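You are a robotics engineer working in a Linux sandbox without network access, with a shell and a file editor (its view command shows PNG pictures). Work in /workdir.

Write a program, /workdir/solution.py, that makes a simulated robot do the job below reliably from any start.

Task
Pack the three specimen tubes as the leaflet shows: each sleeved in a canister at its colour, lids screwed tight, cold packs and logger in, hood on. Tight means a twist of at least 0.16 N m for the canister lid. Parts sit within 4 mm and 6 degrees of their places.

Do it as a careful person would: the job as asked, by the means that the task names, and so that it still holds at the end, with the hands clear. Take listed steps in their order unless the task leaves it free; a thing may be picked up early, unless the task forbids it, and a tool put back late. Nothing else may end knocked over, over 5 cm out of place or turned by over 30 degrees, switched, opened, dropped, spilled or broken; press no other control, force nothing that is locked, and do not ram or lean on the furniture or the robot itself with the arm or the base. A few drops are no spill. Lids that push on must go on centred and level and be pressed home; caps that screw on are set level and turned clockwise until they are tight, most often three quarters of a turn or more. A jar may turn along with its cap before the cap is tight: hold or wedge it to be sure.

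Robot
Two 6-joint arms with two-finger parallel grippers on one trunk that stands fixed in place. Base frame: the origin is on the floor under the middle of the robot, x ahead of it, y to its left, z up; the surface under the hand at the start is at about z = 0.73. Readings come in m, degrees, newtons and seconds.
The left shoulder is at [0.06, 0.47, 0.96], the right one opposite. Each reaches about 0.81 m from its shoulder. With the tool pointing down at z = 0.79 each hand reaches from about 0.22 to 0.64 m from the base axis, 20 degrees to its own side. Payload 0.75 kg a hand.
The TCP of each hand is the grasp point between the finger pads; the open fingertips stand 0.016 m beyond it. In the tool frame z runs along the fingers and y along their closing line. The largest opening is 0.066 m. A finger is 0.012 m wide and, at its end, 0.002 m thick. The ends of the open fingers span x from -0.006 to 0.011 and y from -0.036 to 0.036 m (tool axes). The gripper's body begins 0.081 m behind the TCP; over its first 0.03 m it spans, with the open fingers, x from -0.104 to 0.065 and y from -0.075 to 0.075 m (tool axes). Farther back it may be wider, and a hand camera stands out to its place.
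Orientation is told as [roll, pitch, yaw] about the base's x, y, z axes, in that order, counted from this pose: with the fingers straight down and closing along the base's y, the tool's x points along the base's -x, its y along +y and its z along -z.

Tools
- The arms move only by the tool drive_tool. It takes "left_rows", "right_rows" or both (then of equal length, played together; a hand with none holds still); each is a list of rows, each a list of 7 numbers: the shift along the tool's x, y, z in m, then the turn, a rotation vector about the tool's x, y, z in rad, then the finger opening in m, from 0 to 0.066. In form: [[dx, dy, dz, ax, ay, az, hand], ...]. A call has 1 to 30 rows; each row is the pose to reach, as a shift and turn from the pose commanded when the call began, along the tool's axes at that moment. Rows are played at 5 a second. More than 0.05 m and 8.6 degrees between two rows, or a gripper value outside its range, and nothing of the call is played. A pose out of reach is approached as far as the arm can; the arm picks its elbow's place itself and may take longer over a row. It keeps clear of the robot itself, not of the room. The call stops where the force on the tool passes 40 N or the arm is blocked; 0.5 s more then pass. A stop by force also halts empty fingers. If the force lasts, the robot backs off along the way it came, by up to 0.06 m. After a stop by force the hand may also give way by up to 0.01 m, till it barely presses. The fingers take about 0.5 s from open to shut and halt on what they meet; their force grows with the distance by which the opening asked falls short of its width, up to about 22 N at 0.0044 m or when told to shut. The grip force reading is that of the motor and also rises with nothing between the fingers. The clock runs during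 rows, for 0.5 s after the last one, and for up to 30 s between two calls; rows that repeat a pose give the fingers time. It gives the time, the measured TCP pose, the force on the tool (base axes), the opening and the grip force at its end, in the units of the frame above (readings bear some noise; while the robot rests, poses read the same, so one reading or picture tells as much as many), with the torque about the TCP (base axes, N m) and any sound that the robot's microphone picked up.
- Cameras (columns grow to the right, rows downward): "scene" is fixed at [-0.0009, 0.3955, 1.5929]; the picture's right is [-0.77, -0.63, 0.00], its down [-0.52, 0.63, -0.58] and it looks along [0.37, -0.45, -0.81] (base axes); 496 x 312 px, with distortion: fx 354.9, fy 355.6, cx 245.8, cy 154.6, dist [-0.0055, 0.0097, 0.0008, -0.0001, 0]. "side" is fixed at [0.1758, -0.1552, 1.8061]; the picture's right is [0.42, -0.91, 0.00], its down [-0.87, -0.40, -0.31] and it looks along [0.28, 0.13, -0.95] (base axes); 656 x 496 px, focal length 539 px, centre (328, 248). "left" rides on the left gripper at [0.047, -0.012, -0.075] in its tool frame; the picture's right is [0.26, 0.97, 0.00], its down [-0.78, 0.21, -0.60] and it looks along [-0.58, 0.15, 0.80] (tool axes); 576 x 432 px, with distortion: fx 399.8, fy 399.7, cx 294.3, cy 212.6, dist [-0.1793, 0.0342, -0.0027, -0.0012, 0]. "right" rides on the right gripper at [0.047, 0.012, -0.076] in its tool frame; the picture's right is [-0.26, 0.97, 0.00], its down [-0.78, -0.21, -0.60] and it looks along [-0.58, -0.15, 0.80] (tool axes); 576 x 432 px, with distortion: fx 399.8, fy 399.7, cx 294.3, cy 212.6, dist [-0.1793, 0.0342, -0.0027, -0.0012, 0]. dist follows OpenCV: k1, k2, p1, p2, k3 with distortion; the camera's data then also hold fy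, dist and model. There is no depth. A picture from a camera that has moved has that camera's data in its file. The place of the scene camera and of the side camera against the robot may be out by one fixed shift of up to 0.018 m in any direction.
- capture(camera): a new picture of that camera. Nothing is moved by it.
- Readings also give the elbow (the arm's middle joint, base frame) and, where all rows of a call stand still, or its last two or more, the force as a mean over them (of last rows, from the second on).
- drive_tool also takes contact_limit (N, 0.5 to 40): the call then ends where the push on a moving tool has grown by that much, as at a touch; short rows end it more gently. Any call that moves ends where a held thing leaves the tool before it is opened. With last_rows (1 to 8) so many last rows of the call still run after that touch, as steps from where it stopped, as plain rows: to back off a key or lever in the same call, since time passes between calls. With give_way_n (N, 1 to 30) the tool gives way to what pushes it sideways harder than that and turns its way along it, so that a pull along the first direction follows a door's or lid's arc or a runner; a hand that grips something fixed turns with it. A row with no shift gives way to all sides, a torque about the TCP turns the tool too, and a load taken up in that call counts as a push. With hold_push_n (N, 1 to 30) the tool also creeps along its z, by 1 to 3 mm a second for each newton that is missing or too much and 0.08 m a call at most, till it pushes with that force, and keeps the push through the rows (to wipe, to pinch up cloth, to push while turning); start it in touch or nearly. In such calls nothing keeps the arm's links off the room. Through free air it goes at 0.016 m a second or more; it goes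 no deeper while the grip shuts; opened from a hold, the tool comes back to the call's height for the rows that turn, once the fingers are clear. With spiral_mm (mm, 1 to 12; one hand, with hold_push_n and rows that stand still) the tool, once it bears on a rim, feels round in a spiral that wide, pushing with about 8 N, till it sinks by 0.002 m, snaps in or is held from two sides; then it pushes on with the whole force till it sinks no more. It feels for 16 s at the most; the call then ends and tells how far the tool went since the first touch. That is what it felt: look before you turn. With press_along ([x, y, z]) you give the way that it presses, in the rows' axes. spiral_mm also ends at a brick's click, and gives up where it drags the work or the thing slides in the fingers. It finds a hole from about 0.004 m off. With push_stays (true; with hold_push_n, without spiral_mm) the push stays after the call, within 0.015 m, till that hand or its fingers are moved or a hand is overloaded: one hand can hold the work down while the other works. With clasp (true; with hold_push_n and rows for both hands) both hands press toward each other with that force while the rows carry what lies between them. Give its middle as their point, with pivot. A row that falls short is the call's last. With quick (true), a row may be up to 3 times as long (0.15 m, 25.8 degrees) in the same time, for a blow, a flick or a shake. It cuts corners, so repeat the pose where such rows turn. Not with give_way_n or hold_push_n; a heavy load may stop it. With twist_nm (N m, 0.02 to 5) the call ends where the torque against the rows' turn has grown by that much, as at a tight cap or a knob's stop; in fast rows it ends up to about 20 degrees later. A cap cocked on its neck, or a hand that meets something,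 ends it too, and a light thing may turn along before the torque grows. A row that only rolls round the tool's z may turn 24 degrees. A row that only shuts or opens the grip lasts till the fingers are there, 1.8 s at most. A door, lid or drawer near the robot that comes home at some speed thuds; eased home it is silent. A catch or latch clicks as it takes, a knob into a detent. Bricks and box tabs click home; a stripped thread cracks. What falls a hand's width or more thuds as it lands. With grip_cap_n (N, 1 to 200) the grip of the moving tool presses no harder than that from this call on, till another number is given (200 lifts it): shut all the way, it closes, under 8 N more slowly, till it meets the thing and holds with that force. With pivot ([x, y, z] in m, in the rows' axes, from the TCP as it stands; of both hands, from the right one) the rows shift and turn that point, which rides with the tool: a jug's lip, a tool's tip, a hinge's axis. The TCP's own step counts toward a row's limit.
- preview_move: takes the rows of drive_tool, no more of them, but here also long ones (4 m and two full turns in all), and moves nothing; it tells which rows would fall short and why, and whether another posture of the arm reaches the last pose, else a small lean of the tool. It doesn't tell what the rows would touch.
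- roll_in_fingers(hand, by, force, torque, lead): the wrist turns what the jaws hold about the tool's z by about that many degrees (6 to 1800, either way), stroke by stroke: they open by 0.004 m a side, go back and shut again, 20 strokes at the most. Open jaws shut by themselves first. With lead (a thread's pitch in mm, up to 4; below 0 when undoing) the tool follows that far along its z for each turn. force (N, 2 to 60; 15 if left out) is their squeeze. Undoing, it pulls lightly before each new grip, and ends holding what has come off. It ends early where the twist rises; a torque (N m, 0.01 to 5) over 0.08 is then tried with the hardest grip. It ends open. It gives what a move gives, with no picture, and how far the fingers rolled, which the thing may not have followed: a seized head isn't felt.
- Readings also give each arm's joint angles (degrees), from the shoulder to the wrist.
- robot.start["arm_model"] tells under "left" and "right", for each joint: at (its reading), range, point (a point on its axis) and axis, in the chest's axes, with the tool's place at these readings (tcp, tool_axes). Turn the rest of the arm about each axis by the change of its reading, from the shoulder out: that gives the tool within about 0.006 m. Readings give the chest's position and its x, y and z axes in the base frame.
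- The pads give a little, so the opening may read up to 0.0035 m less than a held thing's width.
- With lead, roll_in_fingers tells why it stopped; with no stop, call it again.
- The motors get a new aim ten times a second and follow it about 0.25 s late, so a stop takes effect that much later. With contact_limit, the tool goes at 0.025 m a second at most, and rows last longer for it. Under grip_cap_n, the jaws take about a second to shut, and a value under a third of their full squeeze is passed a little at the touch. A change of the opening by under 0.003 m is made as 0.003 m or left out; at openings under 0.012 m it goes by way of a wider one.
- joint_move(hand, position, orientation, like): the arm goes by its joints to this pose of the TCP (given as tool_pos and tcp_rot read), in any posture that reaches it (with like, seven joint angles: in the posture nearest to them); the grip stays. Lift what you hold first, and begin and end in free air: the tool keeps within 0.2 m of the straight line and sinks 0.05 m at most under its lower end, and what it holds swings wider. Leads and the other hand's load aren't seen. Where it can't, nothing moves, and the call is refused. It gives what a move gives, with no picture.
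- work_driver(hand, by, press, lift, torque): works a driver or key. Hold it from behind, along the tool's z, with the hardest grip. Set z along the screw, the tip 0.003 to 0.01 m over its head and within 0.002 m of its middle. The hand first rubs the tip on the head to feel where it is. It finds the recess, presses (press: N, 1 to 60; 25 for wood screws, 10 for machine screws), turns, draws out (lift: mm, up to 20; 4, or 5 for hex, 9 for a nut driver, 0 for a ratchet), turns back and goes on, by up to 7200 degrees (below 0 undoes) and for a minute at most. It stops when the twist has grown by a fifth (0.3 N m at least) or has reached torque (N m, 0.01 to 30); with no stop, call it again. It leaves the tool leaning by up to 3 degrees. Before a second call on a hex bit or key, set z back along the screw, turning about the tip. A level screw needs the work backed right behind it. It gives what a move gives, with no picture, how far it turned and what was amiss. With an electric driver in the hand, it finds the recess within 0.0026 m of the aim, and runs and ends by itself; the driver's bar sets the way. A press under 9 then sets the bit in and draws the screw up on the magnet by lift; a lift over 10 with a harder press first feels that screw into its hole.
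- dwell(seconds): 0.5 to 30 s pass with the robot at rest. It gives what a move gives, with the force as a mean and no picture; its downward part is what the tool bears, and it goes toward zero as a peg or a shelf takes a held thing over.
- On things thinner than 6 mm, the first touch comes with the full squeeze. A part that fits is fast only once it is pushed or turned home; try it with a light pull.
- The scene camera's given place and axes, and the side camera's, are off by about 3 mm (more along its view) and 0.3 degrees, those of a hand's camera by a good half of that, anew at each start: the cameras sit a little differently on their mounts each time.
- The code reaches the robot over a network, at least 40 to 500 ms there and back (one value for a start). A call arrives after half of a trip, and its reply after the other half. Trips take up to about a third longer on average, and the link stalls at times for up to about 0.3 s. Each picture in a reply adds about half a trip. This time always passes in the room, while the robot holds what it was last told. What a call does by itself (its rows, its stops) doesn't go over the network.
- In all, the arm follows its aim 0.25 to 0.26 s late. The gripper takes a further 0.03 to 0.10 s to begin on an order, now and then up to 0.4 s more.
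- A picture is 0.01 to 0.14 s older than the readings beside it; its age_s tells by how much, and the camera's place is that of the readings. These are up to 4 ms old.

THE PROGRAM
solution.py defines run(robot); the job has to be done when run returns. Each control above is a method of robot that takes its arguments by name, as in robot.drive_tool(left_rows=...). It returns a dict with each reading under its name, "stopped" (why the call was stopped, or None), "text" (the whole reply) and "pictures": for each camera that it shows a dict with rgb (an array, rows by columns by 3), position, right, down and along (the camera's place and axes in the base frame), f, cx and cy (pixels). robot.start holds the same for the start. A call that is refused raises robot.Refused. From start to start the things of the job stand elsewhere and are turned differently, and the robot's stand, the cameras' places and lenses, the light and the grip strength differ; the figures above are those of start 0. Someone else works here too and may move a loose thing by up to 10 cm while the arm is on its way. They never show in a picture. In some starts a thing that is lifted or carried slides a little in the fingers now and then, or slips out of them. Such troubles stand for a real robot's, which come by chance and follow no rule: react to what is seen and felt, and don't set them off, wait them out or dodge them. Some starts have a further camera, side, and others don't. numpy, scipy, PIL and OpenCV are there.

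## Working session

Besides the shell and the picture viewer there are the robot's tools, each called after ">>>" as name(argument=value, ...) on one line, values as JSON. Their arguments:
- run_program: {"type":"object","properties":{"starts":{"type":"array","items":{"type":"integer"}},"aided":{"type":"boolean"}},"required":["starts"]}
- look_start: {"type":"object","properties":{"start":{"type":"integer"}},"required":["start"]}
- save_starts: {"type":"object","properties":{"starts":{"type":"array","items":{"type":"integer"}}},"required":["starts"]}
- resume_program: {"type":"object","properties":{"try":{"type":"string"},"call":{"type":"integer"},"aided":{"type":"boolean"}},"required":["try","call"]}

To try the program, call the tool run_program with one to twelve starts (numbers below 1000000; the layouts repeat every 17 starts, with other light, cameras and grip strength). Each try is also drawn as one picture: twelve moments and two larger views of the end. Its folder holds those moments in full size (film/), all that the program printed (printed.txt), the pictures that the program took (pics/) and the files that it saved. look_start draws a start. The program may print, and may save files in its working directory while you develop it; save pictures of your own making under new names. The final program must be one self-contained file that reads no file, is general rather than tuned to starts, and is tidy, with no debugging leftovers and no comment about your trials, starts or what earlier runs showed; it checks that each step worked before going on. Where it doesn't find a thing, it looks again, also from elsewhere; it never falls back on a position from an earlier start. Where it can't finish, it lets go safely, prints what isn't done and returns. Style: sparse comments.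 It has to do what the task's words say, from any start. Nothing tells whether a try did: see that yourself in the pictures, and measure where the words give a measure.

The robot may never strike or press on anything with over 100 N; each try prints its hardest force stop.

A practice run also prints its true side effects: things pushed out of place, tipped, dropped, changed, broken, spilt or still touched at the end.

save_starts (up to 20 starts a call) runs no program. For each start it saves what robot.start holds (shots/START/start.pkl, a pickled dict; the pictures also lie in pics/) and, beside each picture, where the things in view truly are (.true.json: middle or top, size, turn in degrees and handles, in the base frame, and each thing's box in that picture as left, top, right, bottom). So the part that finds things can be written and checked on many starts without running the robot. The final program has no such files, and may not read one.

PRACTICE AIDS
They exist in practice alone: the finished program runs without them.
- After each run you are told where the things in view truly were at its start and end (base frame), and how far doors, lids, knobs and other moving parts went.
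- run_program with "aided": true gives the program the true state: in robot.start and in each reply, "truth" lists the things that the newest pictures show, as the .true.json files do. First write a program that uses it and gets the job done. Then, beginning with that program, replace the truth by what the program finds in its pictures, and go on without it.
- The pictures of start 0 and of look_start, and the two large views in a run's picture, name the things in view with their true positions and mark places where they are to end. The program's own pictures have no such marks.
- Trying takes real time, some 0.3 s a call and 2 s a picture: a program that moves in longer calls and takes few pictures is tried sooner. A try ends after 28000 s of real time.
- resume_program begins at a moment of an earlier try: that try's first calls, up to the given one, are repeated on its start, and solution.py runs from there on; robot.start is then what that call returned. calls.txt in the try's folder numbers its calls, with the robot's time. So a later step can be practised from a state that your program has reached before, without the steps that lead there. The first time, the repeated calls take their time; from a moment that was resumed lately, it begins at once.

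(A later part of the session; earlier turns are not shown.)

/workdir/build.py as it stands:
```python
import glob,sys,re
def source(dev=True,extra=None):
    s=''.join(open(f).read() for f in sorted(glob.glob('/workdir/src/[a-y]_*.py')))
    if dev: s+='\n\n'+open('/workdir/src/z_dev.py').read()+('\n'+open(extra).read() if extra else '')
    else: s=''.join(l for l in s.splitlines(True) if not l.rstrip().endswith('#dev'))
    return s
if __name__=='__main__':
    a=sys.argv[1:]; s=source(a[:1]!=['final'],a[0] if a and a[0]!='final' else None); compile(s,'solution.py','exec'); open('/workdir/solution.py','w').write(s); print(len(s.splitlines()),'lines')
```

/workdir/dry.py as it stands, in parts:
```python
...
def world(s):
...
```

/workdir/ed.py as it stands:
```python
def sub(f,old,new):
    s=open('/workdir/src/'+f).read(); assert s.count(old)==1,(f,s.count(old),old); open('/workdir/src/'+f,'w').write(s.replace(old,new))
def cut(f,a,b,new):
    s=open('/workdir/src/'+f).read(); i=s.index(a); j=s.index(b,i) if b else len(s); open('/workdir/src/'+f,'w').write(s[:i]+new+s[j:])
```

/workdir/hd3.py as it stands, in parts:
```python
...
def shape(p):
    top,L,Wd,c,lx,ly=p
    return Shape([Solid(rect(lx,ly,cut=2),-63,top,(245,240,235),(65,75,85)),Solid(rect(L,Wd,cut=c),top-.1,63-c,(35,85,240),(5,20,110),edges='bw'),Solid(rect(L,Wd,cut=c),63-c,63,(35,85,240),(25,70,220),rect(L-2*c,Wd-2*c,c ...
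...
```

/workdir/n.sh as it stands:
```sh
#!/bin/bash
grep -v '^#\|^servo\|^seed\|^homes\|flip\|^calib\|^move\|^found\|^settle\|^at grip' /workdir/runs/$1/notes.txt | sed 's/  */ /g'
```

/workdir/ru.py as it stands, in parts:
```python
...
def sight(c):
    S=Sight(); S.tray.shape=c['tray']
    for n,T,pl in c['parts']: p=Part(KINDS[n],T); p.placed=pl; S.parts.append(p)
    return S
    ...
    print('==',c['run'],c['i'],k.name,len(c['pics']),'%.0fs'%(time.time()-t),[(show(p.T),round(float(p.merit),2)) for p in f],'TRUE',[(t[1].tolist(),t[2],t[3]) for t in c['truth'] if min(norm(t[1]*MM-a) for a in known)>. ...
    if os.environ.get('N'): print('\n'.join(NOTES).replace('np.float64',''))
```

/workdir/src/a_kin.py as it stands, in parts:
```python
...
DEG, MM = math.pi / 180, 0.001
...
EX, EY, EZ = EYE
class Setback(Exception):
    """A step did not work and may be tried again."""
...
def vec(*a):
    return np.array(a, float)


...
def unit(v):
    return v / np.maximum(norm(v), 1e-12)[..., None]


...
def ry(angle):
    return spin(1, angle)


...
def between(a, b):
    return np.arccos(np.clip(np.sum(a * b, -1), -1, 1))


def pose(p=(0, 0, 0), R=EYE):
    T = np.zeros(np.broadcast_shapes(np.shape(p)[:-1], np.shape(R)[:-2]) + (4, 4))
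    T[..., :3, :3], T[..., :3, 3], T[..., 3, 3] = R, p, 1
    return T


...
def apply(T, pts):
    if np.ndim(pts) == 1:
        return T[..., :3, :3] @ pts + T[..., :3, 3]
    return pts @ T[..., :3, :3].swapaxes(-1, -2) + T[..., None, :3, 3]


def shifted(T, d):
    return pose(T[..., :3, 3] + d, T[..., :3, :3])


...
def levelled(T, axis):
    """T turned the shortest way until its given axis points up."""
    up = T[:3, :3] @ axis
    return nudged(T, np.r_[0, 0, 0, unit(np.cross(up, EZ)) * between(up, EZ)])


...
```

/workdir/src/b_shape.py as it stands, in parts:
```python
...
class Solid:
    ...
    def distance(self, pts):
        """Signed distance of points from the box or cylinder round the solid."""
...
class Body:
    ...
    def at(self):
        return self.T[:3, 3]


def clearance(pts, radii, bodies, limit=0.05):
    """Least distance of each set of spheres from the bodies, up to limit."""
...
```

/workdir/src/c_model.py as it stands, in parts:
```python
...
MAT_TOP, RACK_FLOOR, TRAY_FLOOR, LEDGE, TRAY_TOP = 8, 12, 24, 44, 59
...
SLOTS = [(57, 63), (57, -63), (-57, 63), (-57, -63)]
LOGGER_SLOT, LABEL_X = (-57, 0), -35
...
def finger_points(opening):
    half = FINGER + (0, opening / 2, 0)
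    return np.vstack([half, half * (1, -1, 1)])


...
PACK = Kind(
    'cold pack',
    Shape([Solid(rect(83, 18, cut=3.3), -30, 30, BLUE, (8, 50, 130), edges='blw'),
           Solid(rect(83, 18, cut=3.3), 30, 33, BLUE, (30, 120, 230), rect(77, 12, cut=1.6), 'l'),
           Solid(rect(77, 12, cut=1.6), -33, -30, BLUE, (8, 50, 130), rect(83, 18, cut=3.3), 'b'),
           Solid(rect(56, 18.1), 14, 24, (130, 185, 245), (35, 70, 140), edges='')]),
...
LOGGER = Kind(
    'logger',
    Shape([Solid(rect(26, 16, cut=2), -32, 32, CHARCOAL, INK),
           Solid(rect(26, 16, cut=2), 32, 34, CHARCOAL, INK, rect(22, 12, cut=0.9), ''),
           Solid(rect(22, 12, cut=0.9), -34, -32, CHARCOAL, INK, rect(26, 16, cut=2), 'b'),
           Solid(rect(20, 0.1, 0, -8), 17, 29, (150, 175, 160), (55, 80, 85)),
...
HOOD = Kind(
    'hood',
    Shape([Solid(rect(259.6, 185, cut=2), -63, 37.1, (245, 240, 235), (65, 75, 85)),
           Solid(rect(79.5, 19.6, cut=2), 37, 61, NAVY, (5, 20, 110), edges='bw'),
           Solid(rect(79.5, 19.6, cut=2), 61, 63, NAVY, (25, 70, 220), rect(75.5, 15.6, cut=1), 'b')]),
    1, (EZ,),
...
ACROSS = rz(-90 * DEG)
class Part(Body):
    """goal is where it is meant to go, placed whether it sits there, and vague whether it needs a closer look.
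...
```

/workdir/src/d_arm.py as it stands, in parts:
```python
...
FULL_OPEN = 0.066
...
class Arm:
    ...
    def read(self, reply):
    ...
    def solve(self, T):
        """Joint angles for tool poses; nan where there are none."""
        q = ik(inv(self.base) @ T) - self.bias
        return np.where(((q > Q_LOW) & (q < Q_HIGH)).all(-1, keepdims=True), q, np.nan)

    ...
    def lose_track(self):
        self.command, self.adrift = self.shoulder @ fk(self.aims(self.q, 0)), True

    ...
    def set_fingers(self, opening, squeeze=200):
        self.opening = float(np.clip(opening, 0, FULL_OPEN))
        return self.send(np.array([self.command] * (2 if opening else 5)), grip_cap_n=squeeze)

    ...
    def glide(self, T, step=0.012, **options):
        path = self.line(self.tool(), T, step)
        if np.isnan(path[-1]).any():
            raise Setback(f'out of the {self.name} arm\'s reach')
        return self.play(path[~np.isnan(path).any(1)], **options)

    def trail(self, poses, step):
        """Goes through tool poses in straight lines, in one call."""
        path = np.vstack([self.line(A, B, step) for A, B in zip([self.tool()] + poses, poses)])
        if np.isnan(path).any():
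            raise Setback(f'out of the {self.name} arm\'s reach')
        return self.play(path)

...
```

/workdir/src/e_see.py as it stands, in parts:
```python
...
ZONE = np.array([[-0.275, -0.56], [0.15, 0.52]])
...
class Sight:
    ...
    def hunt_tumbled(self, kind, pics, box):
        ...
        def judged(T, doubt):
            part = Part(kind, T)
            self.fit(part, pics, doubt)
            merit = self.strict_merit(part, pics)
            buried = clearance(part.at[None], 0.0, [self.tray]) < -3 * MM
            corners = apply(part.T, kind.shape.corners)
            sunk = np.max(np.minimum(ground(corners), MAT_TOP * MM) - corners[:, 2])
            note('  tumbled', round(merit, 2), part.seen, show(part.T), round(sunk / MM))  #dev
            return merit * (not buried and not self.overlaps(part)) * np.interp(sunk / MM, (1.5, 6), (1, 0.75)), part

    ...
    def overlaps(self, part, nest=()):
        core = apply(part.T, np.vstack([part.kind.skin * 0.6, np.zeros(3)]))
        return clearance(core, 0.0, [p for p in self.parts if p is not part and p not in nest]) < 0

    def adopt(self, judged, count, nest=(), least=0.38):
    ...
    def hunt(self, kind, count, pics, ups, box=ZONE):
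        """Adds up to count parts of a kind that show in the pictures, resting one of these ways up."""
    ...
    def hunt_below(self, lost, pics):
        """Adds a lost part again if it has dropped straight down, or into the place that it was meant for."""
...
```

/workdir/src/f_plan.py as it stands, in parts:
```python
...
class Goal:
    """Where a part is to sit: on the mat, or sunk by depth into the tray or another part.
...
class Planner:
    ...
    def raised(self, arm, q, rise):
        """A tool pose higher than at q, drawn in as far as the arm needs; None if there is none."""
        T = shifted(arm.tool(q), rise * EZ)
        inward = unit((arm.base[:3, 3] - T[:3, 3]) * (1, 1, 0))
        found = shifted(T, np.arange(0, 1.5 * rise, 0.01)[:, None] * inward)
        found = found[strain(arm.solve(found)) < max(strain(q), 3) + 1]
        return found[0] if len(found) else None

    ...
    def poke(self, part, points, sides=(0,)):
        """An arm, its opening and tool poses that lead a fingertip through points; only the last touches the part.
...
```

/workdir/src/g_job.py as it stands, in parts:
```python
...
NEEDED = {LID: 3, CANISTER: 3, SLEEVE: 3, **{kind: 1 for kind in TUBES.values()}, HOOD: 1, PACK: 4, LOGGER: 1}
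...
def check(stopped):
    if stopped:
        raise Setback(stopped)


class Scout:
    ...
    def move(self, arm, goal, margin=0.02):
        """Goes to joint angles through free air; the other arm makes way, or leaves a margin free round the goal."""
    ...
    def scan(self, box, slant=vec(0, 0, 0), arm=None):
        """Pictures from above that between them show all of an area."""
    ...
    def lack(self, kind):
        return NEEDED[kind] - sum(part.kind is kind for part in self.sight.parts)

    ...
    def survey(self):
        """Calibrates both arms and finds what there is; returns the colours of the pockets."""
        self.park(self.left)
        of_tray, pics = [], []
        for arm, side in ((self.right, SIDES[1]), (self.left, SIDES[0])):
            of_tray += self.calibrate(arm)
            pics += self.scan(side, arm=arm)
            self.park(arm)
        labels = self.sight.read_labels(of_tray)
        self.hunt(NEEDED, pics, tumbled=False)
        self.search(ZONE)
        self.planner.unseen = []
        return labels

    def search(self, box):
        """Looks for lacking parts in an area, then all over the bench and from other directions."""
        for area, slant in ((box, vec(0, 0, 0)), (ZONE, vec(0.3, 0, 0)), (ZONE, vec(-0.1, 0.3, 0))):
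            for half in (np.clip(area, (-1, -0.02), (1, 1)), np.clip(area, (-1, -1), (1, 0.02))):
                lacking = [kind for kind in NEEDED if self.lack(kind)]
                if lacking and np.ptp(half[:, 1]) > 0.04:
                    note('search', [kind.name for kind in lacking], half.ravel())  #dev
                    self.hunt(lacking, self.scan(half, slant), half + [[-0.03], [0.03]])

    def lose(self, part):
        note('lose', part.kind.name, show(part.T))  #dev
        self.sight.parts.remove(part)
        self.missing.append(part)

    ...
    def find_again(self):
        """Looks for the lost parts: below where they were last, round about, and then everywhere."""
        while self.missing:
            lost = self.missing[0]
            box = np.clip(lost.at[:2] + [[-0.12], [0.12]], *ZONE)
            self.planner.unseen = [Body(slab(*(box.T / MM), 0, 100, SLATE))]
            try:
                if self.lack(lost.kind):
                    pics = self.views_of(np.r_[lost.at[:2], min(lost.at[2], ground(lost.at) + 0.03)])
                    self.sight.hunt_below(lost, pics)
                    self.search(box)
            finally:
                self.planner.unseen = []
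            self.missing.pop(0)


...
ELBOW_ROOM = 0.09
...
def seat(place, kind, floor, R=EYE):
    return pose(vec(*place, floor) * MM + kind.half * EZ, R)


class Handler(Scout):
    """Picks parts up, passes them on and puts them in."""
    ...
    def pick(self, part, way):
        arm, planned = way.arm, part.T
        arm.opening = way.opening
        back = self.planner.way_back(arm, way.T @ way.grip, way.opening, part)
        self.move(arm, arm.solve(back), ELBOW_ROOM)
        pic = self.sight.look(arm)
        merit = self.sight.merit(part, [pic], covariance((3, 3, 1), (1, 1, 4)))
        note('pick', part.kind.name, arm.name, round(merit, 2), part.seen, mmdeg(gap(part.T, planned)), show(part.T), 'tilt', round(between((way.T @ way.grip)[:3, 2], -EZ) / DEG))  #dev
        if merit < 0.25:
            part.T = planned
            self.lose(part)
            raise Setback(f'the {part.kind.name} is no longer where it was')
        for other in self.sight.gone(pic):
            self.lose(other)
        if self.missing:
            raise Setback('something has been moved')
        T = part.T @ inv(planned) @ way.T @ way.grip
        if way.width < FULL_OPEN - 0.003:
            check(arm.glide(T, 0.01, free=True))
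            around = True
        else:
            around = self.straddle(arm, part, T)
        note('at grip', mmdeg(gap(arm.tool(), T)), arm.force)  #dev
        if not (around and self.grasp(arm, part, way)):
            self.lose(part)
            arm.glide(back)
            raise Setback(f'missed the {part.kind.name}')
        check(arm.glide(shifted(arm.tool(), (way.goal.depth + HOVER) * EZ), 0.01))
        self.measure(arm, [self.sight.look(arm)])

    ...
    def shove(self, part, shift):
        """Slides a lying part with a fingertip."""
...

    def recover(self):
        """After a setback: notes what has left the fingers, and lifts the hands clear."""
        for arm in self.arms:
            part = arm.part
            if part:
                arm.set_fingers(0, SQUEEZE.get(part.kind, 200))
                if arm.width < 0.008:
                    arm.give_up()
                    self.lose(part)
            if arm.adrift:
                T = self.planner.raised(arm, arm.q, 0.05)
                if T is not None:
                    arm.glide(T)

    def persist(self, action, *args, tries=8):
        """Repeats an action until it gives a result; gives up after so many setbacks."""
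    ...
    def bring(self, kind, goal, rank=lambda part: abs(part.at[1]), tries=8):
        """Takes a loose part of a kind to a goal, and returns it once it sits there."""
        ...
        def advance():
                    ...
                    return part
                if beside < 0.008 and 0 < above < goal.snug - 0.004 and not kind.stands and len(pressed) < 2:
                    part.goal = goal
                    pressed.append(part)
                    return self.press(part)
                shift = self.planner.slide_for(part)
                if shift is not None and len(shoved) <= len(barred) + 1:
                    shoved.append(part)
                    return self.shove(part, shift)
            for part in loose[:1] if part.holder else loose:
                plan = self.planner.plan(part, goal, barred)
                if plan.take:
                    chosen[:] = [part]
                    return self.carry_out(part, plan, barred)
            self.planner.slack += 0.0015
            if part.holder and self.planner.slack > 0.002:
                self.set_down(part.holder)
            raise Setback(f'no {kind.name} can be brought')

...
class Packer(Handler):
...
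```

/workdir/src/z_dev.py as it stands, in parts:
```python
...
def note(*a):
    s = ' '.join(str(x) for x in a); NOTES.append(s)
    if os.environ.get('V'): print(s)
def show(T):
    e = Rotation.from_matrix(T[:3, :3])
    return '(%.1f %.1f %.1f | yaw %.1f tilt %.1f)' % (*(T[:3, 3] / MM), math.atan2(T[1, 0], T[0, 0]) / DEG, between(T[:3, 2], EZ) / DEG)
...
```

```bash
cd /workdir && export OMP_NUM_THREADS=1 && python - <<'E'
from ed import *
sub('g_job.py','''    def recover(self):''','''    def stand_up(self, part):
        """Draws the top of a leaning cold pack back over its foot with the shut fingertips."""
        lean = part.T[:3, 2] * np.sign(part.T[2, 2])
        top = part.at + PACK.half * lean + 0.003 * unit(EZ - lean[2] * lean)
        arm, arm.opening, (above, _) = self.planner.poke(part, [top + 0.03 * EZ, top])
        lower = shifted(above, -np.arange(40)[:, None] * MM * EZ)
        touch = lower[np.argmax(clearance(apply(lower, finger_points(0)), 0.0, [part]) < 0)]
        arc = [shifted(touch, (unit(lean + share * (EZ - lean)) - lean) * (0.057, 0.057, 0.035) - 0.002 * EZ)
               for share in (0, 0.35, 0.7, 1)]
        note('stand up', arm.name, show(part.T), show(touch), round(between(touch[:3, 2], -EZ) / DEG))  #dev
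        self.move(arm, arm.solve(above), ELBOW_ROOM)
        self.lose(part)
        part.T = levelled(part.T, EZ)
        check(arm.trail(arc + [shifted(arc[-1], 0.03 * EZ)], 0.005))

    def recover(self):''')
sub('g_job.py','''                    return self.shove(part, shift)
''','''                    return self.shove(part, shift)
                if kind is PACK and 0.5 < abs(part.T[2, 2]) < 0.93 and abs(part.T[2, 0]) < 0.2 and len(shoved) < 3:
                    shoved.append(part)
                    return self.stand_up(part)
''')
sub('g_job.py','''        if merit < 0.25:
            part.T = planned
            self.lose(part)
            raise Setback(f'the {part.kind.name} is no longer where it was')
''','''        if merit < 0.25:
            part.T = planned
            if part.seen > 20:
                self.lose(part)
                raise Setback(f'the {part.kind.name} is no longer where it was')
''')
cut('g_job.py','    def search(self, box):','    def lose(self','''    def search(self):
        """Looks for lacking parts all over the bench, from several directions."""
        halves = np.clip(ZONE, (-1, -0.02), (1, 1)), np.clip(ZONE, (-1, -1), (1, 0.02))
        for slant, half in itertools.product((vec(0, 0, 0), vec(0.3, 0, 0), vec(-0.1, 0.3, 0)), halves):
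            lacking = [kind for kind in NEEDED if self.lack(kind)]
            if lacking:
                note('search', [kind.name for kind in lacking], half.ravel())  #dev
                self.hunt(lacking, self.scan(half, slant), half + [[-0.03], [0.03]], tumbled=slant.any())

''')
sub('g_job.py','''                    self.sight.hunt_below(lost, pics)
                    self.search(box)
''','''                    if not self.sight.hunt_below(lost, pics):
                        self.hunt([lost.kind], pics + self.scan(box), box + [[-0.03], [0.03]])
                        self.search()
''')
s=open('src/g_job.py').read().replace('self.search(ZONE)','self.search()'); open('src/g_job.py','w').write(s)
sub('e_see.py','''            buried = clearance(part.at[None], 0.0, [self.tray]) < -3 * MM
''','')
sub('e_see.py','merit * (not buried and not self.overlaps(part))','merit * (not self.overlaps(part))')
sub('e_see.py','''        return clearance(core, 0.0, [p for p in self.parts if p is not part and p not in nest]) < 0
''','''        buried = clearance(core[-1:], 0.0, [self.tray]) < 0 < min(h.distance(part.at) for h in self.tray.shape.holes)
        return buried or clearance(core, 0.0, [p for p in self.parts if p is not part and p not in nest]) < 0
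''')
E
grep -n "def levelled" -A8 src/a_kin.py
cat > x10.py <<'E'
_pick = Handler.pick
DROPPED = []
def pick(self, part, way):
    _pick(self, part, way)
    if not DROPPED:
        DROPPED.append(part)
        arm = way.arm
        rng = np.random.default_rng(int(abs(arm.q).sum() * 1e6))
        T = self.planner.raised(arm, arm.q, rng.uniform(0.01, 0.04))
        if T is not None: arm.glide(shifted(T, rng.uniform(0.002, 0.006) * EX * (1 if rng.random() < 0.8 else -1.5)))
        note('INJECT', part.kind.name, show(part.T))
        arm.set_fingers(min(arm.width + 0.008, FULL_OPEN)); arm.set_fingers(arm.opening)
        T = self.planner.raised(arm, arm.q, 0.03)
        if T is not None: arm.glide(T)
        arm.lose_track()
        raise Setback('injected: the held thing left the tool')
Handler.pick = pick
def steps(self):
    yield 'finding the parts'
    labels, tray = self.persist(self.survey, tries=3), self.sight.tray
    def attempt(*a, **k):
        DROPPED.clear()
        try: return self.bring(*a, tries=5, **k)
        except Setback as e:
            note('FAILED', a[0].name, e); print('FAILED', a[0].name, e)
            for arm in self.arms:
                try: self.persist(self.withdraw, arm, tries=2)
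                except Setback as e: print('stuck', e); raise
    yield 'canisters in the pockets'
    for place in sorted(SLOTS, key=lambda p: (-p[1], -p[0])):
        attempt(PACK, Goal(seat(place, PACK, TRAY_FLOOR, ACROSS), 0.035, 0.024, tray, lean=True), lambda part: abs(part.T[2, 2]) > 0.95)
    attempt(LOGGER, Goal(seat(LOGGER_SLOT, LOGGER, TRAY_FLOOR, ACROSS), 0.035, 0.02, tray))
Packer.steps = steps
E
python build.py x10.py
cat > q12.py <<'E'
exec(open('dry.py').read().split("for s in map(int")[0])
CASES=[(PACK,pose(vec(-112,-228,43)*MM,ry(-37*DEG)@ACROSS)),(PACK,pose(vec(-81,-226,42)*MM,ry(40*DEG)@ACROSS)),(PACK,pose(vec(-81,-343,42)*MM,ry(43*DEG)@ACROSS)),(PACK,pose(vec(-168,-343,43)*MM,ry(-37*DEG)@ACROSS)),(PACK,pose(vec(-137,-343,43)*MM,ry(39*DEG)@ACROSS))]
for s in map(int,sys.argv[1:]):
  for kind,T0 in CASES:
    S,A=world(s); P=Planner(S,A); P.unseen=[]
    S.parts=[p for p in S.parts if p.kind in (HOOD,)]
    part=Part(kind,T0); S.parts.append(part)
    lean=T0[:3,2]; top = part.at + PACK.half * lean + 0.003 * unit(EZ - lean[2] * lean)
    try: arm,op,(a,b)=P.poke(part,[top+.03*EZ,top]); out=(arm.name,round(between(b[:3,2],-EZ)/DEG),b[:3,1:3].T.round(2).tolist())
    except Setback as e: out='no'
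    print(s,show(T0),out,flush=True)
E
python q12.py 0 11
```

```text
109:def levelled(T, axis):
110-    """T turned the shortest way until its given axis points up."""
111-    up = T[:3, :3] @ axis
112-    return nudged(T, np.r_[0, 0, 0, unit(np.cross(up, EZ)) * between(up, EZ)])
113-
114-
115-def grid(*axes):
116-    return np.stack(np.meshgrid(*axes, indexing='ij'), -1).reshape(-1, len(axes))
117-
2715 lines
0 (-112.0 -228.0 43.0 | yaw -90.0 tilt 37.0) ('right', 0, [[-0.5, 0.87, 0.0], [0.0, 0.0, -1.0]])
0 (-81.0 -226.0 42.0 | yaw -90.0 tilt 40.0) ('right', 30, [[-0.9, -0.06, -0.43], [0.43, -0.25, -0.87]])
0 (-81.0 -343.0 42.0 | yaw -90.0 tilt 43.0) ('right', 30, [[-0.9, -0.06, -0.43], [0.43, -0.25, -0.87]])
0 (-168.0 -343.0 43.0 | yaw -90.0 tilt 37.0) ('right', 0, [[-0.26, 0.97, 0.0], [0.0, 0.0, -1.0]])
0 (-137.0 -343.0 43.0 | yaw -90.0 tilt 39.0) ('right', 0, [[-0.26, 0.97, 0.0], [0.0, 0.0, -1.0]])
11 (-112.0 -228.0 43.0 | yaw -90.0 tilt 37.0) ('right', 0, [[-0.5, 0.87, 0.0], [0.0, 0.0, -1.0]])
11 (-81.0 -226.0 42.0 | yaw -90.0 tilt 40.0) ('right', 30, [[-0.9, -0.06, -0.43], [0.43, -0.25, -0.87]])
11 (-81.0 -343.0 42.0 | yaw -90.0 tilt 43.0) ('right', 30, [[-0.9, -0.06, -0.43], [0.43, -0.25, -0.87]])
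11 (-168.0 -343.0 43.0 | yaw -90.0 tilt 37.0) ('right', 0, [[-0.26, 0.97, 0.0], [0.0, 0.0, -1.0]])
11 (-137.0 -343.0 43.0 | yaw -90.0 tilt 39.0) ('right', 0, [[-0.26, 0.97, 0.0], [0.0, 0.0, -1.0]])
```

```bash
cd /workdir && export OMP_NUM_THREADS=1 && python - <<'E'
from ed import *
sub('g_job.py','''        part.T = levelled(part.T, EZ)
''','')
E
python build.py x10.py
```

```text
2714 lines
```

>>> run_program(starts=[0,4,13,16,17,33], aided=true)

```text
start 0: the program ran to its end; ended at 709 s after 255 calls; force stops 0; side effects: none; picture: runs/017_start0/film.png
truly, at the start (base frame, m): square canister middle [0.405, 0.3, 0.771], turned -90.0 degrees; absorbent sleeve middle [0.468, 0.313, 0.776], turned -30.0 degrees; red capped specimen tube middle [0.56, 0.22, 0.786], turned -90.0 degrees; square canister middle [0.405, 0.22, 0.771], turned -90.0 degrees; absorbent sleeve middle [0.506, 0.216, 0.776], turned 169.0 degrees; yellow capped specimen tube middle [0.56, 0.14, 0.786], turned -90.0 degrees; square canister middle [0.41, 0.106, 0.771], turned 117.0 degrees; absorbent sleeve middle [0.508, 0.145, 0.776], turned -124.0 degrees; green capped specimen tube middle [0.56, 0.3, 0.786], turned -90.0 degrees; slim cold pack middle [0.302, -0.413, 0.775], turned -90.0 degrees; slim cold pack middle [0.302, -0.297, 0.775], turned -90.0 degrees; slim cold pack middle [0.358, -0.413, 0.775], turned -90.0 degrees; slim cold pack middle [0.358, -0.297, 0.775], turned -90.0 degrees; temperature logger middle [0.3, -0.13, 0.776], turned -90.0 degrees; shipper hood middle [0.495, -0.365, 0.801], turned -90.0 degrees; canister lid middle [0.32, 0.3, 0.763], turned -90.0 degrees
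truly, at the end (base frame, m): square canister middle [0.405, 0.3, 0.771], turned -90.0 degrees; absorbent sleeve middle [0.468, 0.313, 0.776], turned -30.0 degrees; red capped specimen tube middle [0.56, 0.22, 0.786], turned -90.0 degrees; square canister middle [0.405, 0.22, 0.771], turned -90.0 degrees; absorbent sleeve middle [0.506, 0.216, 0.776], turned 169.0 degrees; yellow capped specimen tube middle [0.56, 0.14, 0.786], turned -90.0 degrees; square canister middle [0.41, 0.106, 0.771], turned 117.0 degrees; absorbent sleeve middle [0.508, 0.145, 0.776], turned -124.0 degrees; green capped specimen tube middle [0.56, 0.3, 0.786], turned -90.0 degrees; slim cold pack middle [0.399, -0.006, 0.787], turned -90.0 degrees; slim cold pack middle [0.327, -0.295, 0.763], turned -89.0 degrees; slim cold pack middle [0.375, -0.414, 0.772], turned -90.0 degrees; slim cold pack middle [0.512, -0.007, 0.787], turned 90.0 degrees; temperature logger middle [0.399, -0.07, 0.788], turned -90.0 degrees; shipper hood middle [0.496, -0.365, 0.801], turned -90.0 degrees; canister lid middle [0.32, 0.3, 0.763], turned -90.0 degrees
FAILED cold pack no cold pack can be brought
FAILED cold pack no cold pack can be brought
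Packed: all steps are done.
cpu 100 setbacks 13

start 4: the program ran to its end; ended at 665 s after 227 calls; force stops 0; side effects: none; picture: runs/017_start4/film.png
truly, at the start (base frame, m): square canister middle [0.455, 0.3, 0.771], turned -90.0 degrees; absorbent sleeve middle [0.497, 0.405, 0.747], turned -1.0 degrees; red capped specimen tube middle [0.61, 0.22, 0.786], turned -90.0 degrees; square canister middle [0.48, 0.238, 0.771], turned -95.0 degrees; absorbent sleeve middle [0.549, 0.218, 0.776], turned -36.0 degrees; yellow capped specimen tube middle [0.61, 0.14, 0.786], turned -90.0 degrees; square canister middle [0.47, 0.108, 0.771], turned -111.0 degrees; absorbent sleeve middle [0.545, 0.137, 0.776], turned -74.0 degrees; green capped specimen tube middle [0.61, 0.3, 0.786], turned -90.0 degrees; slim cold pack middle [0.352, -0.413, 0.775], turned -90.0 degrees; slim cold pack middle [0.352, -0.297, 0.775], turned -90.0 degrees; slim cold pack middle [0.408, -0.413, 0.775], turned -90.0 degrees; slim cold pack middle [0.408, -0.297, 0.775], turned -90.0 degrees; temperature logger middle [0.35, -0.13, 0.776], turned -90.0 degrees; shipper hood middle [0.545, -0.365, 0.801], turned -90.0 degrees; canister lid middle [0.314, 0.308, 0.763], turned -45.0 degrees
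truly, at the end (base frame, m): square canister middle [0.455, 0.3, 0.771], turned -90.0 degrees; absorbent sleeve middle [0.497, 0.405, 0.747], turned -1.0 degrees; red capped specimen tube middle [0.61, 0.22, 0.786], turned -90.0 degrees; square canister middle [0.48, 0.238, 0.771], turned -95.0 degrees; absorbent sleeve middle [0.549, 0.218, 0.776], turned -36.0 degrees; yellow capped specimen tube middle [0.61, 0.14, 0.786], turned -90.0 degrees; square canister middle [0.47, 0.108, 0.771], turned -111.0 degrees; absorbent sleeve middle [0.545, 0.137, 0.776], turned -74.0 degrees; green capped specimen tube middle [0.61, 0.3, 0.786], turned -90.0 degrees; slim cold pack middle [0.448, -0.007, 0.787], turned 90.0 degrees; slim cold pack middle [0.563, -0.006, 0.787], turned 90.0 degrees; slim cold pack middle [0.386, -0.412, 0.763], turned -90.0 degrees; slim cold pack middle [0.425, -0.296, 0.772], turned -90.0 degrees; temperature logger middle [0.449, -0.07, 0.788], turned -88.0 degrees; shipper hood middle [0.549, -0.365, 0.801], turned -91.0 degrees; canister lid middle [0.314, 0.308, 0.763], turned -45.0 degrees
FAILED cold pack no cold pack can be brought
FAILED cold pack no cold pack can be brought
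Packed: all steps are done.
cpu 135 setbacks 14

start 13: the program ran to its end; ended at 1127 s after 355 calls; force stops 0; side effects: none; picture: runs/017_start13/film.png
truly, at the start (base frame, m): square canister middle [0.455, 0.3, 0.771], turned -90.0 degrees; absorbent sleeve middle [0.549, 0.284, 0.776], turned -170.0 degrees; red capped specimen tube middle [0.61, 0.22, 0.786], turned -90.0 degrees; square canister middle [0.462, 0.21, 0.771], turned -43.0 degrees; absorbent sleeve middle [0.535, 0.22, 0.776], turned -90.0 degrees; yellow capped specimen tube middle [0.61, 0.14, 0.786], turned -90.0 degrees; square canister middle [0.455, 0.14, 0.771], turned -90.0 degrees; absorbent sleeve middle [0.54, 0.115, 0.776], turned -160.0 degrees; green capped specimen tube middle [0.61, 0.3, 0.786], turned -90.0 degrees; slim cold pack middle [0.352, -0.413, 0.775], turned -90.0 degrees; slim cold pack middle [0.352, -0.297, 0.775], turned -90.0 degrees; slim cold pack middle [0.408, -0.413, 0.775], turned -90.0 degrees; slim cold pack middle [0.408, -0.297, 0.775], turned -90.0 degrees; temperature logger middle [0.35, -0.13, 0.776], turned -90.0 degrees; shipper hood middle [0.545, -0.365, 0.801], turned -90.0 degrees; canister lid middle [0.353, 0.3, 0.763], turned 159.0 degrees
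truly, at the end (base frame, m): square canister middle [0.455, 0.3, 0.771], turned -90.0 degrees; absorbent sleeve middle [0.549, 0.284, 0.776], turned -169.0 degrees; red capped specimen tube middle [0.61, 0.22, 0.786], turned -90.0 degrees; square canister middle [0.462, 0.21, 0.771], turned -43.0 degrees; absorbent sleeve middle [0.535, 0.22, 0.776], turned -90.0 degrees; yellow capped specimen tube middle [0.61, 0.14, 0.786], turned -90.0 degrees; square canister middle [0.455, 0.14, 0.771], turned -90.0 degrees; absorbent sleeve middle [0.54, 0.115, 0.776], turned -160.0 degrees; green capped specimen tube middle [0.61, 0.3, 0.786], turned -90.0 degrees; slim cold pack middle [0.447, -0.006, 0.787], turned 91.0 degrees; slim cold pack middle [0.561, -0.007, 0.787], turned 90.0 degrees; slim cold pack middle [0.424, -0.414, 0.772], turned -90.0 degrees; slim cold pack middle [0.561, -0.132, 0.787], turned -90.0 degrees; temperature logger middle [0.447, -0.069, 0.788], turned -90.0 degrees; shipper hood middle [0.549, -0.365, 0.801], turned -89.0 degrees; canister lid middle [0.353, 0.3, 0.763], turned 159.0 degrees
FAILED cold pack no cold pack can be brought
Packed: all steps are done.
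cpu 149 setbacks 10

start 16: the program ran to its end; ended at 820 s after 288 calls; force stops 0; side effects: none; picture: runs/017_start16/film.png
truly, at the start (base frame, m): square canister middle [0.505, 0.35, 0.771], turned -90.0 degrees; absorbent sleeve middle [0.57, 0.366, 0.776], turned -106.0 degrees; red capped specimen tube middle [0.66, 0.27, 0.786], turned -90.0 degrees; square canister middle [0.505, 0.27, 0.771], turned -90.0 degrees; absorbent sleeve middle [0.599, 0.26, 0.776], turned -59.0 degrees; yellow capped specimen tube middle [0.66, 0.19, 0.786], turned -90.0 degrees; square canister middle [0.505, 0.19, 0.771], turned -90.0 degrees; absorbent sleeve middle [0.566, 0.148, 0.776], turned 96.0 degrees; green capped specimen tube middle [0.66, 0.35, 0.786], turned -90.0 degrees; slim cold pack middle [0.402, -0.363, 0.775], turned -90.0 degrees; slim cold pack middle [0.402, -0.247, 0.775], turned -90.0 degrees; slim cold pack middle [0.458, -0.363, 0.775], turned -90.0 degrees; slim cold pack middle [0.458, -0.247, 0.775], turned -90.0 degrees; temperature logger middle [0.4, -0.08, 0.776], turned -90.0 degrees; shipper hood middle [0.595, -0.315, 0.801], turned -90.0 degrees; canister lid middle [0.42, 0.35, 0.763], turned -90.0 degrees
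truly, at the end (base frame, m): square canister middle [0.505, 0.35, 0.771], turned -90.0 degrees; absorbent sleeve middle [0.57, 0.366, 0.776], turned -106.0 degrees; red capped specimen tube middle [0.66, 0.27, 0.786], turned -90.0 degrees; square canister middle [0.505, 0.27, 0.771], turned -90.0 degrees; absorbent sleeve middle [0.599, 0.26, 0.776], turned -59.0 degrees; yellow capped specimen tube middle [0.66, 0.19, 0.786], turned -90.0 degrees; square canister middle [0.505, 0.19, 0.771], turned -90.0 degrees; absorbent sleeve middle [0.566, 0.148, 0.776], turned 96.0 degrees; green capped specimen tube middle [0.66, 0.35, 0.786], turned -90.0 degrees; slim cold pack middle [0.498, -0.083, 0.787], turned -89.0 degrees; slim cold pack middle [0.498, 0.042, 0.787], turned 90.0 degrees; slim cold pack middle [0.613, 0.042, 0.787], turned 90.0 degrees; slim cold pack middle [0.436, -0.246, 0.763], turned -90.0 degrees; temperature logger middle [0.499, -0.021, 0.788], turned -89.0 degrees; shipper hood middle [0.595, -0.315, 0.801], turned -90.0 degrees; canister lid middle [0.42, 0.35, 0.763], turned -90.0 degrees
FAILED cold pack no cold pack can be brought
Packed: all steps are done.
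cpu 150 setbacks 10

start 17: the program ran to its end; ended at 856 s after 340 calls; force stops 0; side effects: none; picture: runs/017_start17/film.png
truly, at the start (base frame, m): square canister middle [0.405, 0.3, 0.771], turned -90.0 degrees; absorbent sleeve middle [0.468, 0.313, 0.776], turned -30.0 degrees; red capped specimen tube middle [0.56, 0.22, 0.786], turned -90.0 degrees; square canister middle [0.405, 0.22, 0.771], turned -90.0 degrees; absorbent sleeve middle [0.506, 0.216, 0.776], turned 169.0 degrees; yellow capped specimen tube middle [0.56, 0.14, 0.786], turned -90.0 degrees; square canister middle [0.41, 0.106, 0.771], turned 117.0 degrees; absorbent sleeve middle [0.508, 0.145, 0.776], turned -124.0 degrees; green capped specimen tube middle [0.56, 0.3, 0.786], turned -90.0 degrees; slim cold pack middle [0.302, -0.413, 0.775], turned -90.0 degrees; slim cold pack middle [0.302, -0.297, 0.775], turned -90.0 degrees; slim cold pack middle [0.358, -0.413, 0.775], turned -90.0 degrees; slim cold pack middle [0.358, -0.297, 0.775], turned -90.0 degrees; temperature logger middle [0.3, -0.13, 0.776], turned -90.0 degrees; shipper hood middle [0.495, -0.365, 0.801], turned -90.0 degrees; canister lid middle [0.32, 0.3, 0.763], turned -90.0 degrees
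truly, at the end (base frame, m): square canister middle [0.405, 0.3, 0.771], turned -90.0 degrees; absorbent sleeve middle [0.468, 0.313, 0.776], turned -30.0 degrees; red capped specimen tube middle [0.56, 0.22, 0.786], turned -90.0 degrees; square canister middle [0.405, 0.22, 0.771], turned -90.0 degrees; absorbent sleeve middle [0.506, 0.216, 0.776], turned 169.0 degrees; yellow capped specimen tube middle [0.56, 0.14, 0.786], turned -90.0 degrees; square canister middle [0.41, 0.106, 0.771], turned 117.0 degrees; absorbent sleeve middle [0.508, 0.145, 0.776], turned -124.0 degrees; green capped specimen tube middle [0.56, 0.3, 0.786], turned -90.0 degrees; slim cold pack middle [0.398, -0.006, 0.787], turned -90.0 degrees; slim cold pack middle [0.511, -0.007, 0.787], turned 90.0 degrees; slim cold pack middle [0.511, -0.133, 0.787], turned -90.0 degrees; slim cold pack middle [0.396, -0.133, 0.787], turned -90.0 degrees; temperature logger middle [0.288, -0.132, 0.776], turned -88.0 degrees; shipper hood middle [0.495, -0.365, 0.801], turned -90.0 degrees; canister lid middle [0.32, 0.3, 0.763], turned -90.0 degrees
FAILED logger no logger can be brought
Packed: all steps are done.
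cpu 113 setbacks 10

start 33: the program ran to its end; ended at 662 s after 266 calls; force stops 0; side effects: none; picture: runs/017_start33/film.png
truly, at the start (base frame, m): square canister middle [0.505, 0.35, 0.771], turned -90.0 degrees; absorbent sleeve middle [0.57, 0.366, 0.776], turned -106.0 degrees; red capped specimen tube middle [0.66, 0.27, 0.786], turned -90.0 degrees; square canister middle [0.505, 0.27, 0.771], turned -90.0 degrees; absorbent sleeve middle [0.599, 0.26, 0.776], turned -59.0 degrees; yellow capped specimen tube middle [0.66, 0.19, 0.786], turned -90.0 degrees; square canister middle [0.505, 0.19, 0.771], turned -90.0 degrees; absorbent sleeve middle [0.566, 0.148, 0.776], turned 96.0 degrees; green capped specimen tube middle [0.66, 0.35, 0.786], turned -90.0 degrees; slim cold pack middle [0.402, -0.363, 0.775], turned -90.0 degrees; slim cold pack middle [0.402, -0.247, 0.775], turned -90.0 degrees; slim cold pack middle [0.458, -0.363, 0.775], turned -90.0 degrees; slim cold pack middle [0.458, -0.247, 0.775], turned -90.0 degrees; temperature logger middle [0.4, -0.08, 0.776], turned -90.0 degrees; shipper hood middle [0.595, -0.315, 0.801], turned -90.0 degrees; canister lid middle [0.42, 0.35, 0.763], turned -90.0 degrees
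truly, at the end (base frame, m): square canister middle [0.505, 0.35, 0.771], turned -90.0 degrees; absorbent sleeve middle [0.57, 0.366, 0.776], turned -106.0 degrees; red capped specimen tube middle [0.66, 0.27, 0.786], turned -90.0 degrees; square canister middle [0.505, 0.27, 0.771], turned -90.0 degrees; absorbent sleeve middle [0.599, 0.26, 0.776], turned -59.0 degrees; yellow capped specimen tube middle [0.66, 0.19, 0.786], turned -90.0 degrees; square canister middle [0.505, 0.19, 0.771], turned -90.0 degrees; absorbent sleeve middle [0.566, 0.148, 0.776], turned 96.0 degrees; green capped specimen tube middle [0.66, 0.35, 0.786], turned -90.0 degrees; slim cold pack middle [0.499, -0.084, 0.787], turned 89.0 degrees; slim cold pack middle [0.498, 0.043, 0.787], turned 90.0 degrees; slim cold pack middle [0.435, -0.364, 0.763], turned -90.0 degrees; slim cold pack middle [0.612, 0.044, 0.787], turned -91.0 degrees; temperature logger middle [0.497, -0.019, 0.788], turned -89.0 degrees; shipper hood middle [0.595, -0.315, 0.801], turned -90.0 degrees; canister lid middle [0.42, 0.35, 0.763], turned -90.0 degrees
FAILED cold pack no cold pack can be brought
Packed: all steps are done.
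cpu 131 setbacks 9
```

```bash
cd /workdir && for s in 0 4 13 16 17 33; do echo "== $s"; ./n.sh 017_start$s | grep 'INJECT\|^stand\|SETBACK\|^inspect\|FAILED\|^pick\|^shove\|^left' | grep -v injected | sed 's/np.float64//g; s/cold pack/P/; s/^pick \(.*\)\[.*\]/pick \1/; s/^left \([a-zA-Z]* [0-9.]*\).*/left \1/' | uniq | cut -c1-150; done
```

```text
== 0
pick P right 0.7 78  (-97.1 -342.1 45.5 | yaw -90.0 tilt 0.5) tilt 21
INJECT P (-97.9 -342.4 94.8 | yaw -89.9 tilt 0.7)
pick P right 0.62 55  (-96.7 -227.0 45.1 | yaw -89.5 tilt 0.1) tilt 28
left P 0.74
pick P right 0.71 64  (-152.8 -227.8 44.9 | yaw -89.7 tilt 0.0) tilt 0
INJECT P (-162.6 -229.6 106.7 | yaw -89.3 tilt 0.6)
pick P right 0.7 64  (-153.0 -342.5 45.1 | yaw -89.7 tilt 0.0) tilt 0
left P 0.59
pick P right 0.66 60  (-95.8 -343.1 44.4 | yaw -89.6 tilt 0.7) tilt 1
INJECT P (-99.2 -344.3 91.9 | yaw -89.9 tilt 1.0)
inspect P ('(-80.2 -343.6 41.5 | yaw -90.1 tilt 44.9)', (0.53))
SETBACK no P can be brought
FAILED P no cold pack can be brought
SETBACK no P can be brought
FAILED P no cold pack can be brought
pick logger right 0.43 35  (-155.3 -60.5 46.0 | yaw -92.7 tilt 0.2) tilt 0
INJECT logger (-150.0 -60.5 85.3 | yaw -92.8 tilt 0.3)
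inspect logger ('(-194.3 -74.4 27.9 | yaw -1.1 tilt 119.2)', (0.57))
pick logger right 0.64 56  (-194.5 -74.3 28.1 | yaw -1.5 tilt 119.3) tilt 15
left logger 0.75
== 4
pick P right 0.75 54  (-96.8 -343.6 45.1 | yaw -89.7 tilt 0.3) tilt 42
INJECT P (-93.5 -343.0 109.7 | yaw -90.2 tilt 0.5)
inspect P ('(-118.1 -341.9 35.1 | yaw 89.7 tilt 76.5)', (0.58))
pick P right 0.6 78  (-153.9 -226.0 44.7 | yaw -93.5 tilt 0.2) tilt 49
left P 0.67
pick P right 0.62 94  (-98.0 -227.0 45.0 | yaw -91.8 tilt 0.1) tilt 14
INJECT P (-105.8 -226.4 102.2 | yaw -91.9 tilt 0.4)
inspect P ('(-80.8 -225.9 41.6 | yaw -90.5 tilt 44.0)', (0.56))
pick P right 0.16 78  (-151.0 -342.4 45.0 | yaw -87.1 tilt 0.3) tilt 14
SETBACK the P is no longer where it was
inspect P ('(-165.5 -343.1 42.9 | yaw 89.9 tilt 30.3)', (0.55))
pick P right 0.63 102  (-166.8 -342.9 43.8 | yaw 89.8 tilt 30.3) tilt 40
left P 0.73
SETBACK no P can be brought
FAILED P no cold pack can be brought
SETBACK no P can be brought
FAILED P no cold pack can be brought
pick logger right 0.51 61  (-155.4 -60.3 45.7 | yaw -91.4 tilt 0.3) tilt 7
INJECT logger (-151.8 -62.8 105.8 | yaw -91.5 tilt 0.5)
inspect logger ('(-225.6 -41.0 8.6 | yaw 155.9 tilt 90.0)', (0.73))
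pick logger left 0.77 182  (-226.1 -41.7 7.5 | yaw 156.3 tilt 90.2) tilt 15
left logger 0.53
== 13
pick P right 0.79 59  (-152.9 -227.2 45.4 | yaw -89.8 tilt 0.3) tilt 42
INJECT P (-148.9 -228.0 82.5 | yaw -90.0 tilt 0.2)
inspect P ('(-194.0 -226.4 22.1 | yaw 90.0 tilt 61.9)', (0.56))
pick P right 0.79 185  (-194.6 -228.0 23.1 | yaw 90.3 tilt 61.7) tilt 31
left P 0.74
pick P right 0.63 84  (-152.5 -340.9 44.1 | yaw -89.7 tilt 2.0) tilt 7
INJECT P (-151.0 -341.3 89.8 | yaw -90.0 tilt 2.0)
inspect P ('(-189.1 -344.5 23.9 | yaw 89.9 tilt 59.4)', (0.62))
stand up right (-189.1 -344.5 23.9 | yaw 89.9 tilt 59.4) (-159.8 -343.4 61.3 | yaw -165.0 tilt 180.0) 0
pick P right 0.8 153  (-192.1 -345.6 23.0 | yaw 91.1 tilt 60.5) tilt 31
left P 0.7
pick P right 0.7 58  (-97.0 -342.7 45.1 | yaw -89.9 tilt 0.1) tilt 14
INJECT P (-104.0 -343.1 100.8 | yaw -90.0 tilt 0.0)
inspect P ('(-80.8 -343.4 41.9 | yaw -90.2 tilt 43.3)', (0.52))
stand up right (-80.8 -343.4 41.9 | yaw -90.2 tilt 43.3) (-67.1 -336.5 86.2 | yaw -93.4 tilt 150.0) 30
stand up right (-80.7 -343.6 41.8 | yaw -90.1 tilt 43.3) (-67.1 -337.0 86.0 | yaw -93.4 tilt 150.0) 30
stand up right (-80.9 -343.3 42.0 | yaw -90.3 tilt 42.8) (-67.5 -336.4 86.4 | yaw -93.4 tilt 150.0) 30
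pick P right 0.66 79  (-96.6 -224.4 44.2 | yaw -90.6 tilt 1.9) tilt 14
left P 0.67
stand up right (-80.3 -343.7 41.4 | yaw -90.1 tilt 44.6) (-66.1 -337.1 85.2 | yaw -93.4 tilt 150.0) 30
stand up right (-81.5 -343.7 41.8 | yaw -90.1 tilt 40.7) (-69.1 -336.9 87.0 | yaw -93.4 tilt 150.0) 30
stand up right (-81.6 -343.6 42.1 | yaw -90.1 tilt 40.3) (-69.4 -336.9 87.5 | yaw -93.4 tilt 150.0) 30
SETBACK no P can be brought
FAILED P no cold pack can be brought
pick logger right 0.52 54  (-154.8 -60.2 46.0 | yaw -90.6 tilt 0.1) tilt 0
INJECT logger (-150.6 -59.9 112.4 | yaw -90.8 tilt 0.4)
inspect logger ('(-168.2 -60.5 45.5 | yaw 91.2 tilt 146.3)', (0.6))
inspect logger ('(-168.2 -60.3 45.7 | yaw 91.5 tilt 146.3)', (0.61))
pick logger right 0.76 97  (-170.6 -61.6 45.3 | yaw 87.9 tilt 146.6) tilt 42
SETBACK the logger is the other way round
left logger 0.45
== 16
pick P right 0.69 56  (-152.9 -342.6 45.2 | yaw -89.7 tilt 0.1) tilt 21
INJECT P (-154.5 -342.9 89.0 | yaw -90.1 tilt 0.2)
pick P right 0.71 55  (-96.6 -342.4 45.1 | yaw -89.6 tilt 0.1) tilt 14
left P 0.61
pick P right 0.71 57  (-97.0 -226.9 45.1 | yaw -89.7 tilt 0.1) tilt 35
INJECT P (-93.1 -226.4 108.3 | yaw -90.1 tilt 0.3)
inspect P ('(-117.7 -226.3 35.1 | yaw -90.1 tilt 77.1)', (0.54))
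pick P right 0.24 72  (-149.3 -230.0 45.1 | yaw -89.8 tilt 0.2) tilt 42
SETBACK the P is no longer where it was
inspect P ('(-165.6 -227.2 43.4 | yaw -90.1 tilt 31.6)', (0.54))
pick P right 0.62 88  (-168.1 -225.7 44.1 | yaw -87.9 tilt 31.5) tilt 51
left P 0.67
pick P right 0.71 60  (-154.3 -342.4 45.8 | yaw -90.3 tilt 0.4) tilt 35
INJECT P (-165.4 -342.6 108.1 | yaw -90.7 tilt 2.5)
SETBACK no P can be brought
FAILED P no cold pack can be brought
pick P right 0.72 198  (-130.9 -342.6 34.2 | yaw 90.1 tilt 88.5) tilt 13
INJECT P (-126.4 -344.6 87.6 | yaw 89.9 tilt 89.6)
left P 0.72
pick logger right 0.5 47  (-155.1 -59.9 45.9 | yaw -91.8 tilt 0.2) tilt 21
INJECT logger (-150.2 -60.2 105.1 | yaw -92.0 tilt 0.5)
inspect logger ('(-196.5 -57.9 22.0 | yaw -96.5 tilt 114.4)', (0.58))
inspect logger ('(-196.4 -57.9 22.0 | yaw -96.7 tilt 114.1)', (0.58))
pick logger right 0.59 94  (-195.5 -57.5 21.8 | yaw -95.3 tilt 114.0) tilt 12
left logger 0.7
== 17
pick P right 0.67 82  (-97.0 -341.9 45.4 | yaw -90.0 tilt 0.5) tilt 21
INJECT P (-96.5 -341.4 100.4 | yaw -90.6 tilt 0.3)
pick P right 0.74 59  (-152.7 -226.8 45.0 | yaw -90.0 tilt 0.1) tilt 35
left P 0.73
pick P right 0.59 61  (-96.1 -227.4 45.1 | yaw -89.6 tilt 0.0) tilt 0
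INJECT P (-93.0 -226.3 111.9 | yaw -87.8 tilt 0.7)
inspect P ('(-119.8 -225.5 33.7 | yaw -90.3 tilt 89.9)', (0.71))
pick P right 0.69 68  (-152.5 -342.3 45.2 | yaw -89.7 tilt 0.1) tilt 0
left P 0.57
pick P right 0.52 194  (-119.8 -226.0 34.6 | yaw -90.3 tilt 90.0) tilt 0
INJECT P (-118.1 -223.9 70.2 | yaw -90.3 tilt 90.2)
pick P right 0.7 194  (-122.1 -231.3 35.1 | yaw -75.5 tilt 88.3) tilt 14
SETBACK the P did not sit in the fingers as it should
pick P right 0.62 63  (-96.2 -341.6 45.1 | yaw -89.8 tilt 0.5) tilt 0
left P 0.68
pick P right 0.72 62  (-171.7 27.1 41.0 | yaw -179.6 tilt 0.0) tilt 0
INJECT P (-168.9 27.4 96.0 | yaw 179.7 tilt 1.9)
pick P right 0.68 67  (-167.8 27.0 41.8 | yaw -179.7 tilt 0.7) tilt 1
left P 0.63
pick logger right 0.4 34  (-154.4 -58.5 45.5 | yaw -90.4 tilt 0.6) tilt 0
INJECT logger (-150.7 -57.5 94.5 | yaw -90.4 tilt 0.6)
inspect logger ('(-55.0 131.7 20.9 | yaw -74.4 tilt 93.7)', (0.51))
inspect logger ('(-54.1 133.2 20.5 | yaw -67.4 tilt 95.2)', (0.46))
SETBACK no logger can be brought
FAILED logger no logger can be brought
== 33
pick P right 0.79 52  (-96.7 -342.8 45.1 | yaw -89.7 tilt 0.0) tilt 14
INJECT P (-94.2 -343.4 104.5 | yaw -89.7 tilt 1.0)
pick P right 0.54 82  (-97.2 -226.6 45.4 | yaw -90.2 tilt 0.5) tilt 14
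left P 0.72
pick P right 0.78 83  (-152.8 -227.3 46.0 | yaw -90.2 tilt 0.3) tilt 42
INJECT P (-148.3 -227.7 84.0 | yaw -90.5 tilt 1.2)
inspect P ('(-166.0 -226.4 43.4 | yaw 90.0 tilt 33.4)', (0.55))
pick P right 0.77 131  (-166.5 -226.4 44.1 | yaw 89.7 tilt 33.4) tilt 52
left P 0.68
pick P right 0.47 34  (-153.6 -344.8 45.0 | yaw -89.9 tilt 0.1) tilt 28
SETBACK missed the P
inspect P ('(-188.3 -343.4 24.5 | yaw 89.4 tilt 59.9)', (0.51))
SETBACK no P can be brought
FAILED P no cold pack can be brought
pick P right 0.73 188  (-189.4 -343.8 25.3 | yaw 89.6 tilt 59.6) tilt 34
INJECT P (-189.5 -345.1 71.4 | yaw 88.9 tilt 60.2)
left P 0.75
pick logger right 0.5 60  (-154.8 -59.0 45.8 | yaw -90.6 tilt 0.2) tilt 21
INJECT logger (-150.2 -60.1 102.8 | yaw -90.7 tilt 0.3)
inspect logger ('(-165.1 -62.0 45.9 | yaw -89.0 tilt 31.7)', (0.54))
inspect logger ('(-165.6 -60.8 45.3 | yaw -87.9 tilt 30.4)', (0.55))
pick logger right 0.65 79  (-165.6 -61.4 45.5 | yaw -91.8 tilt 29.7) tilt 35
left logger 0.58
```

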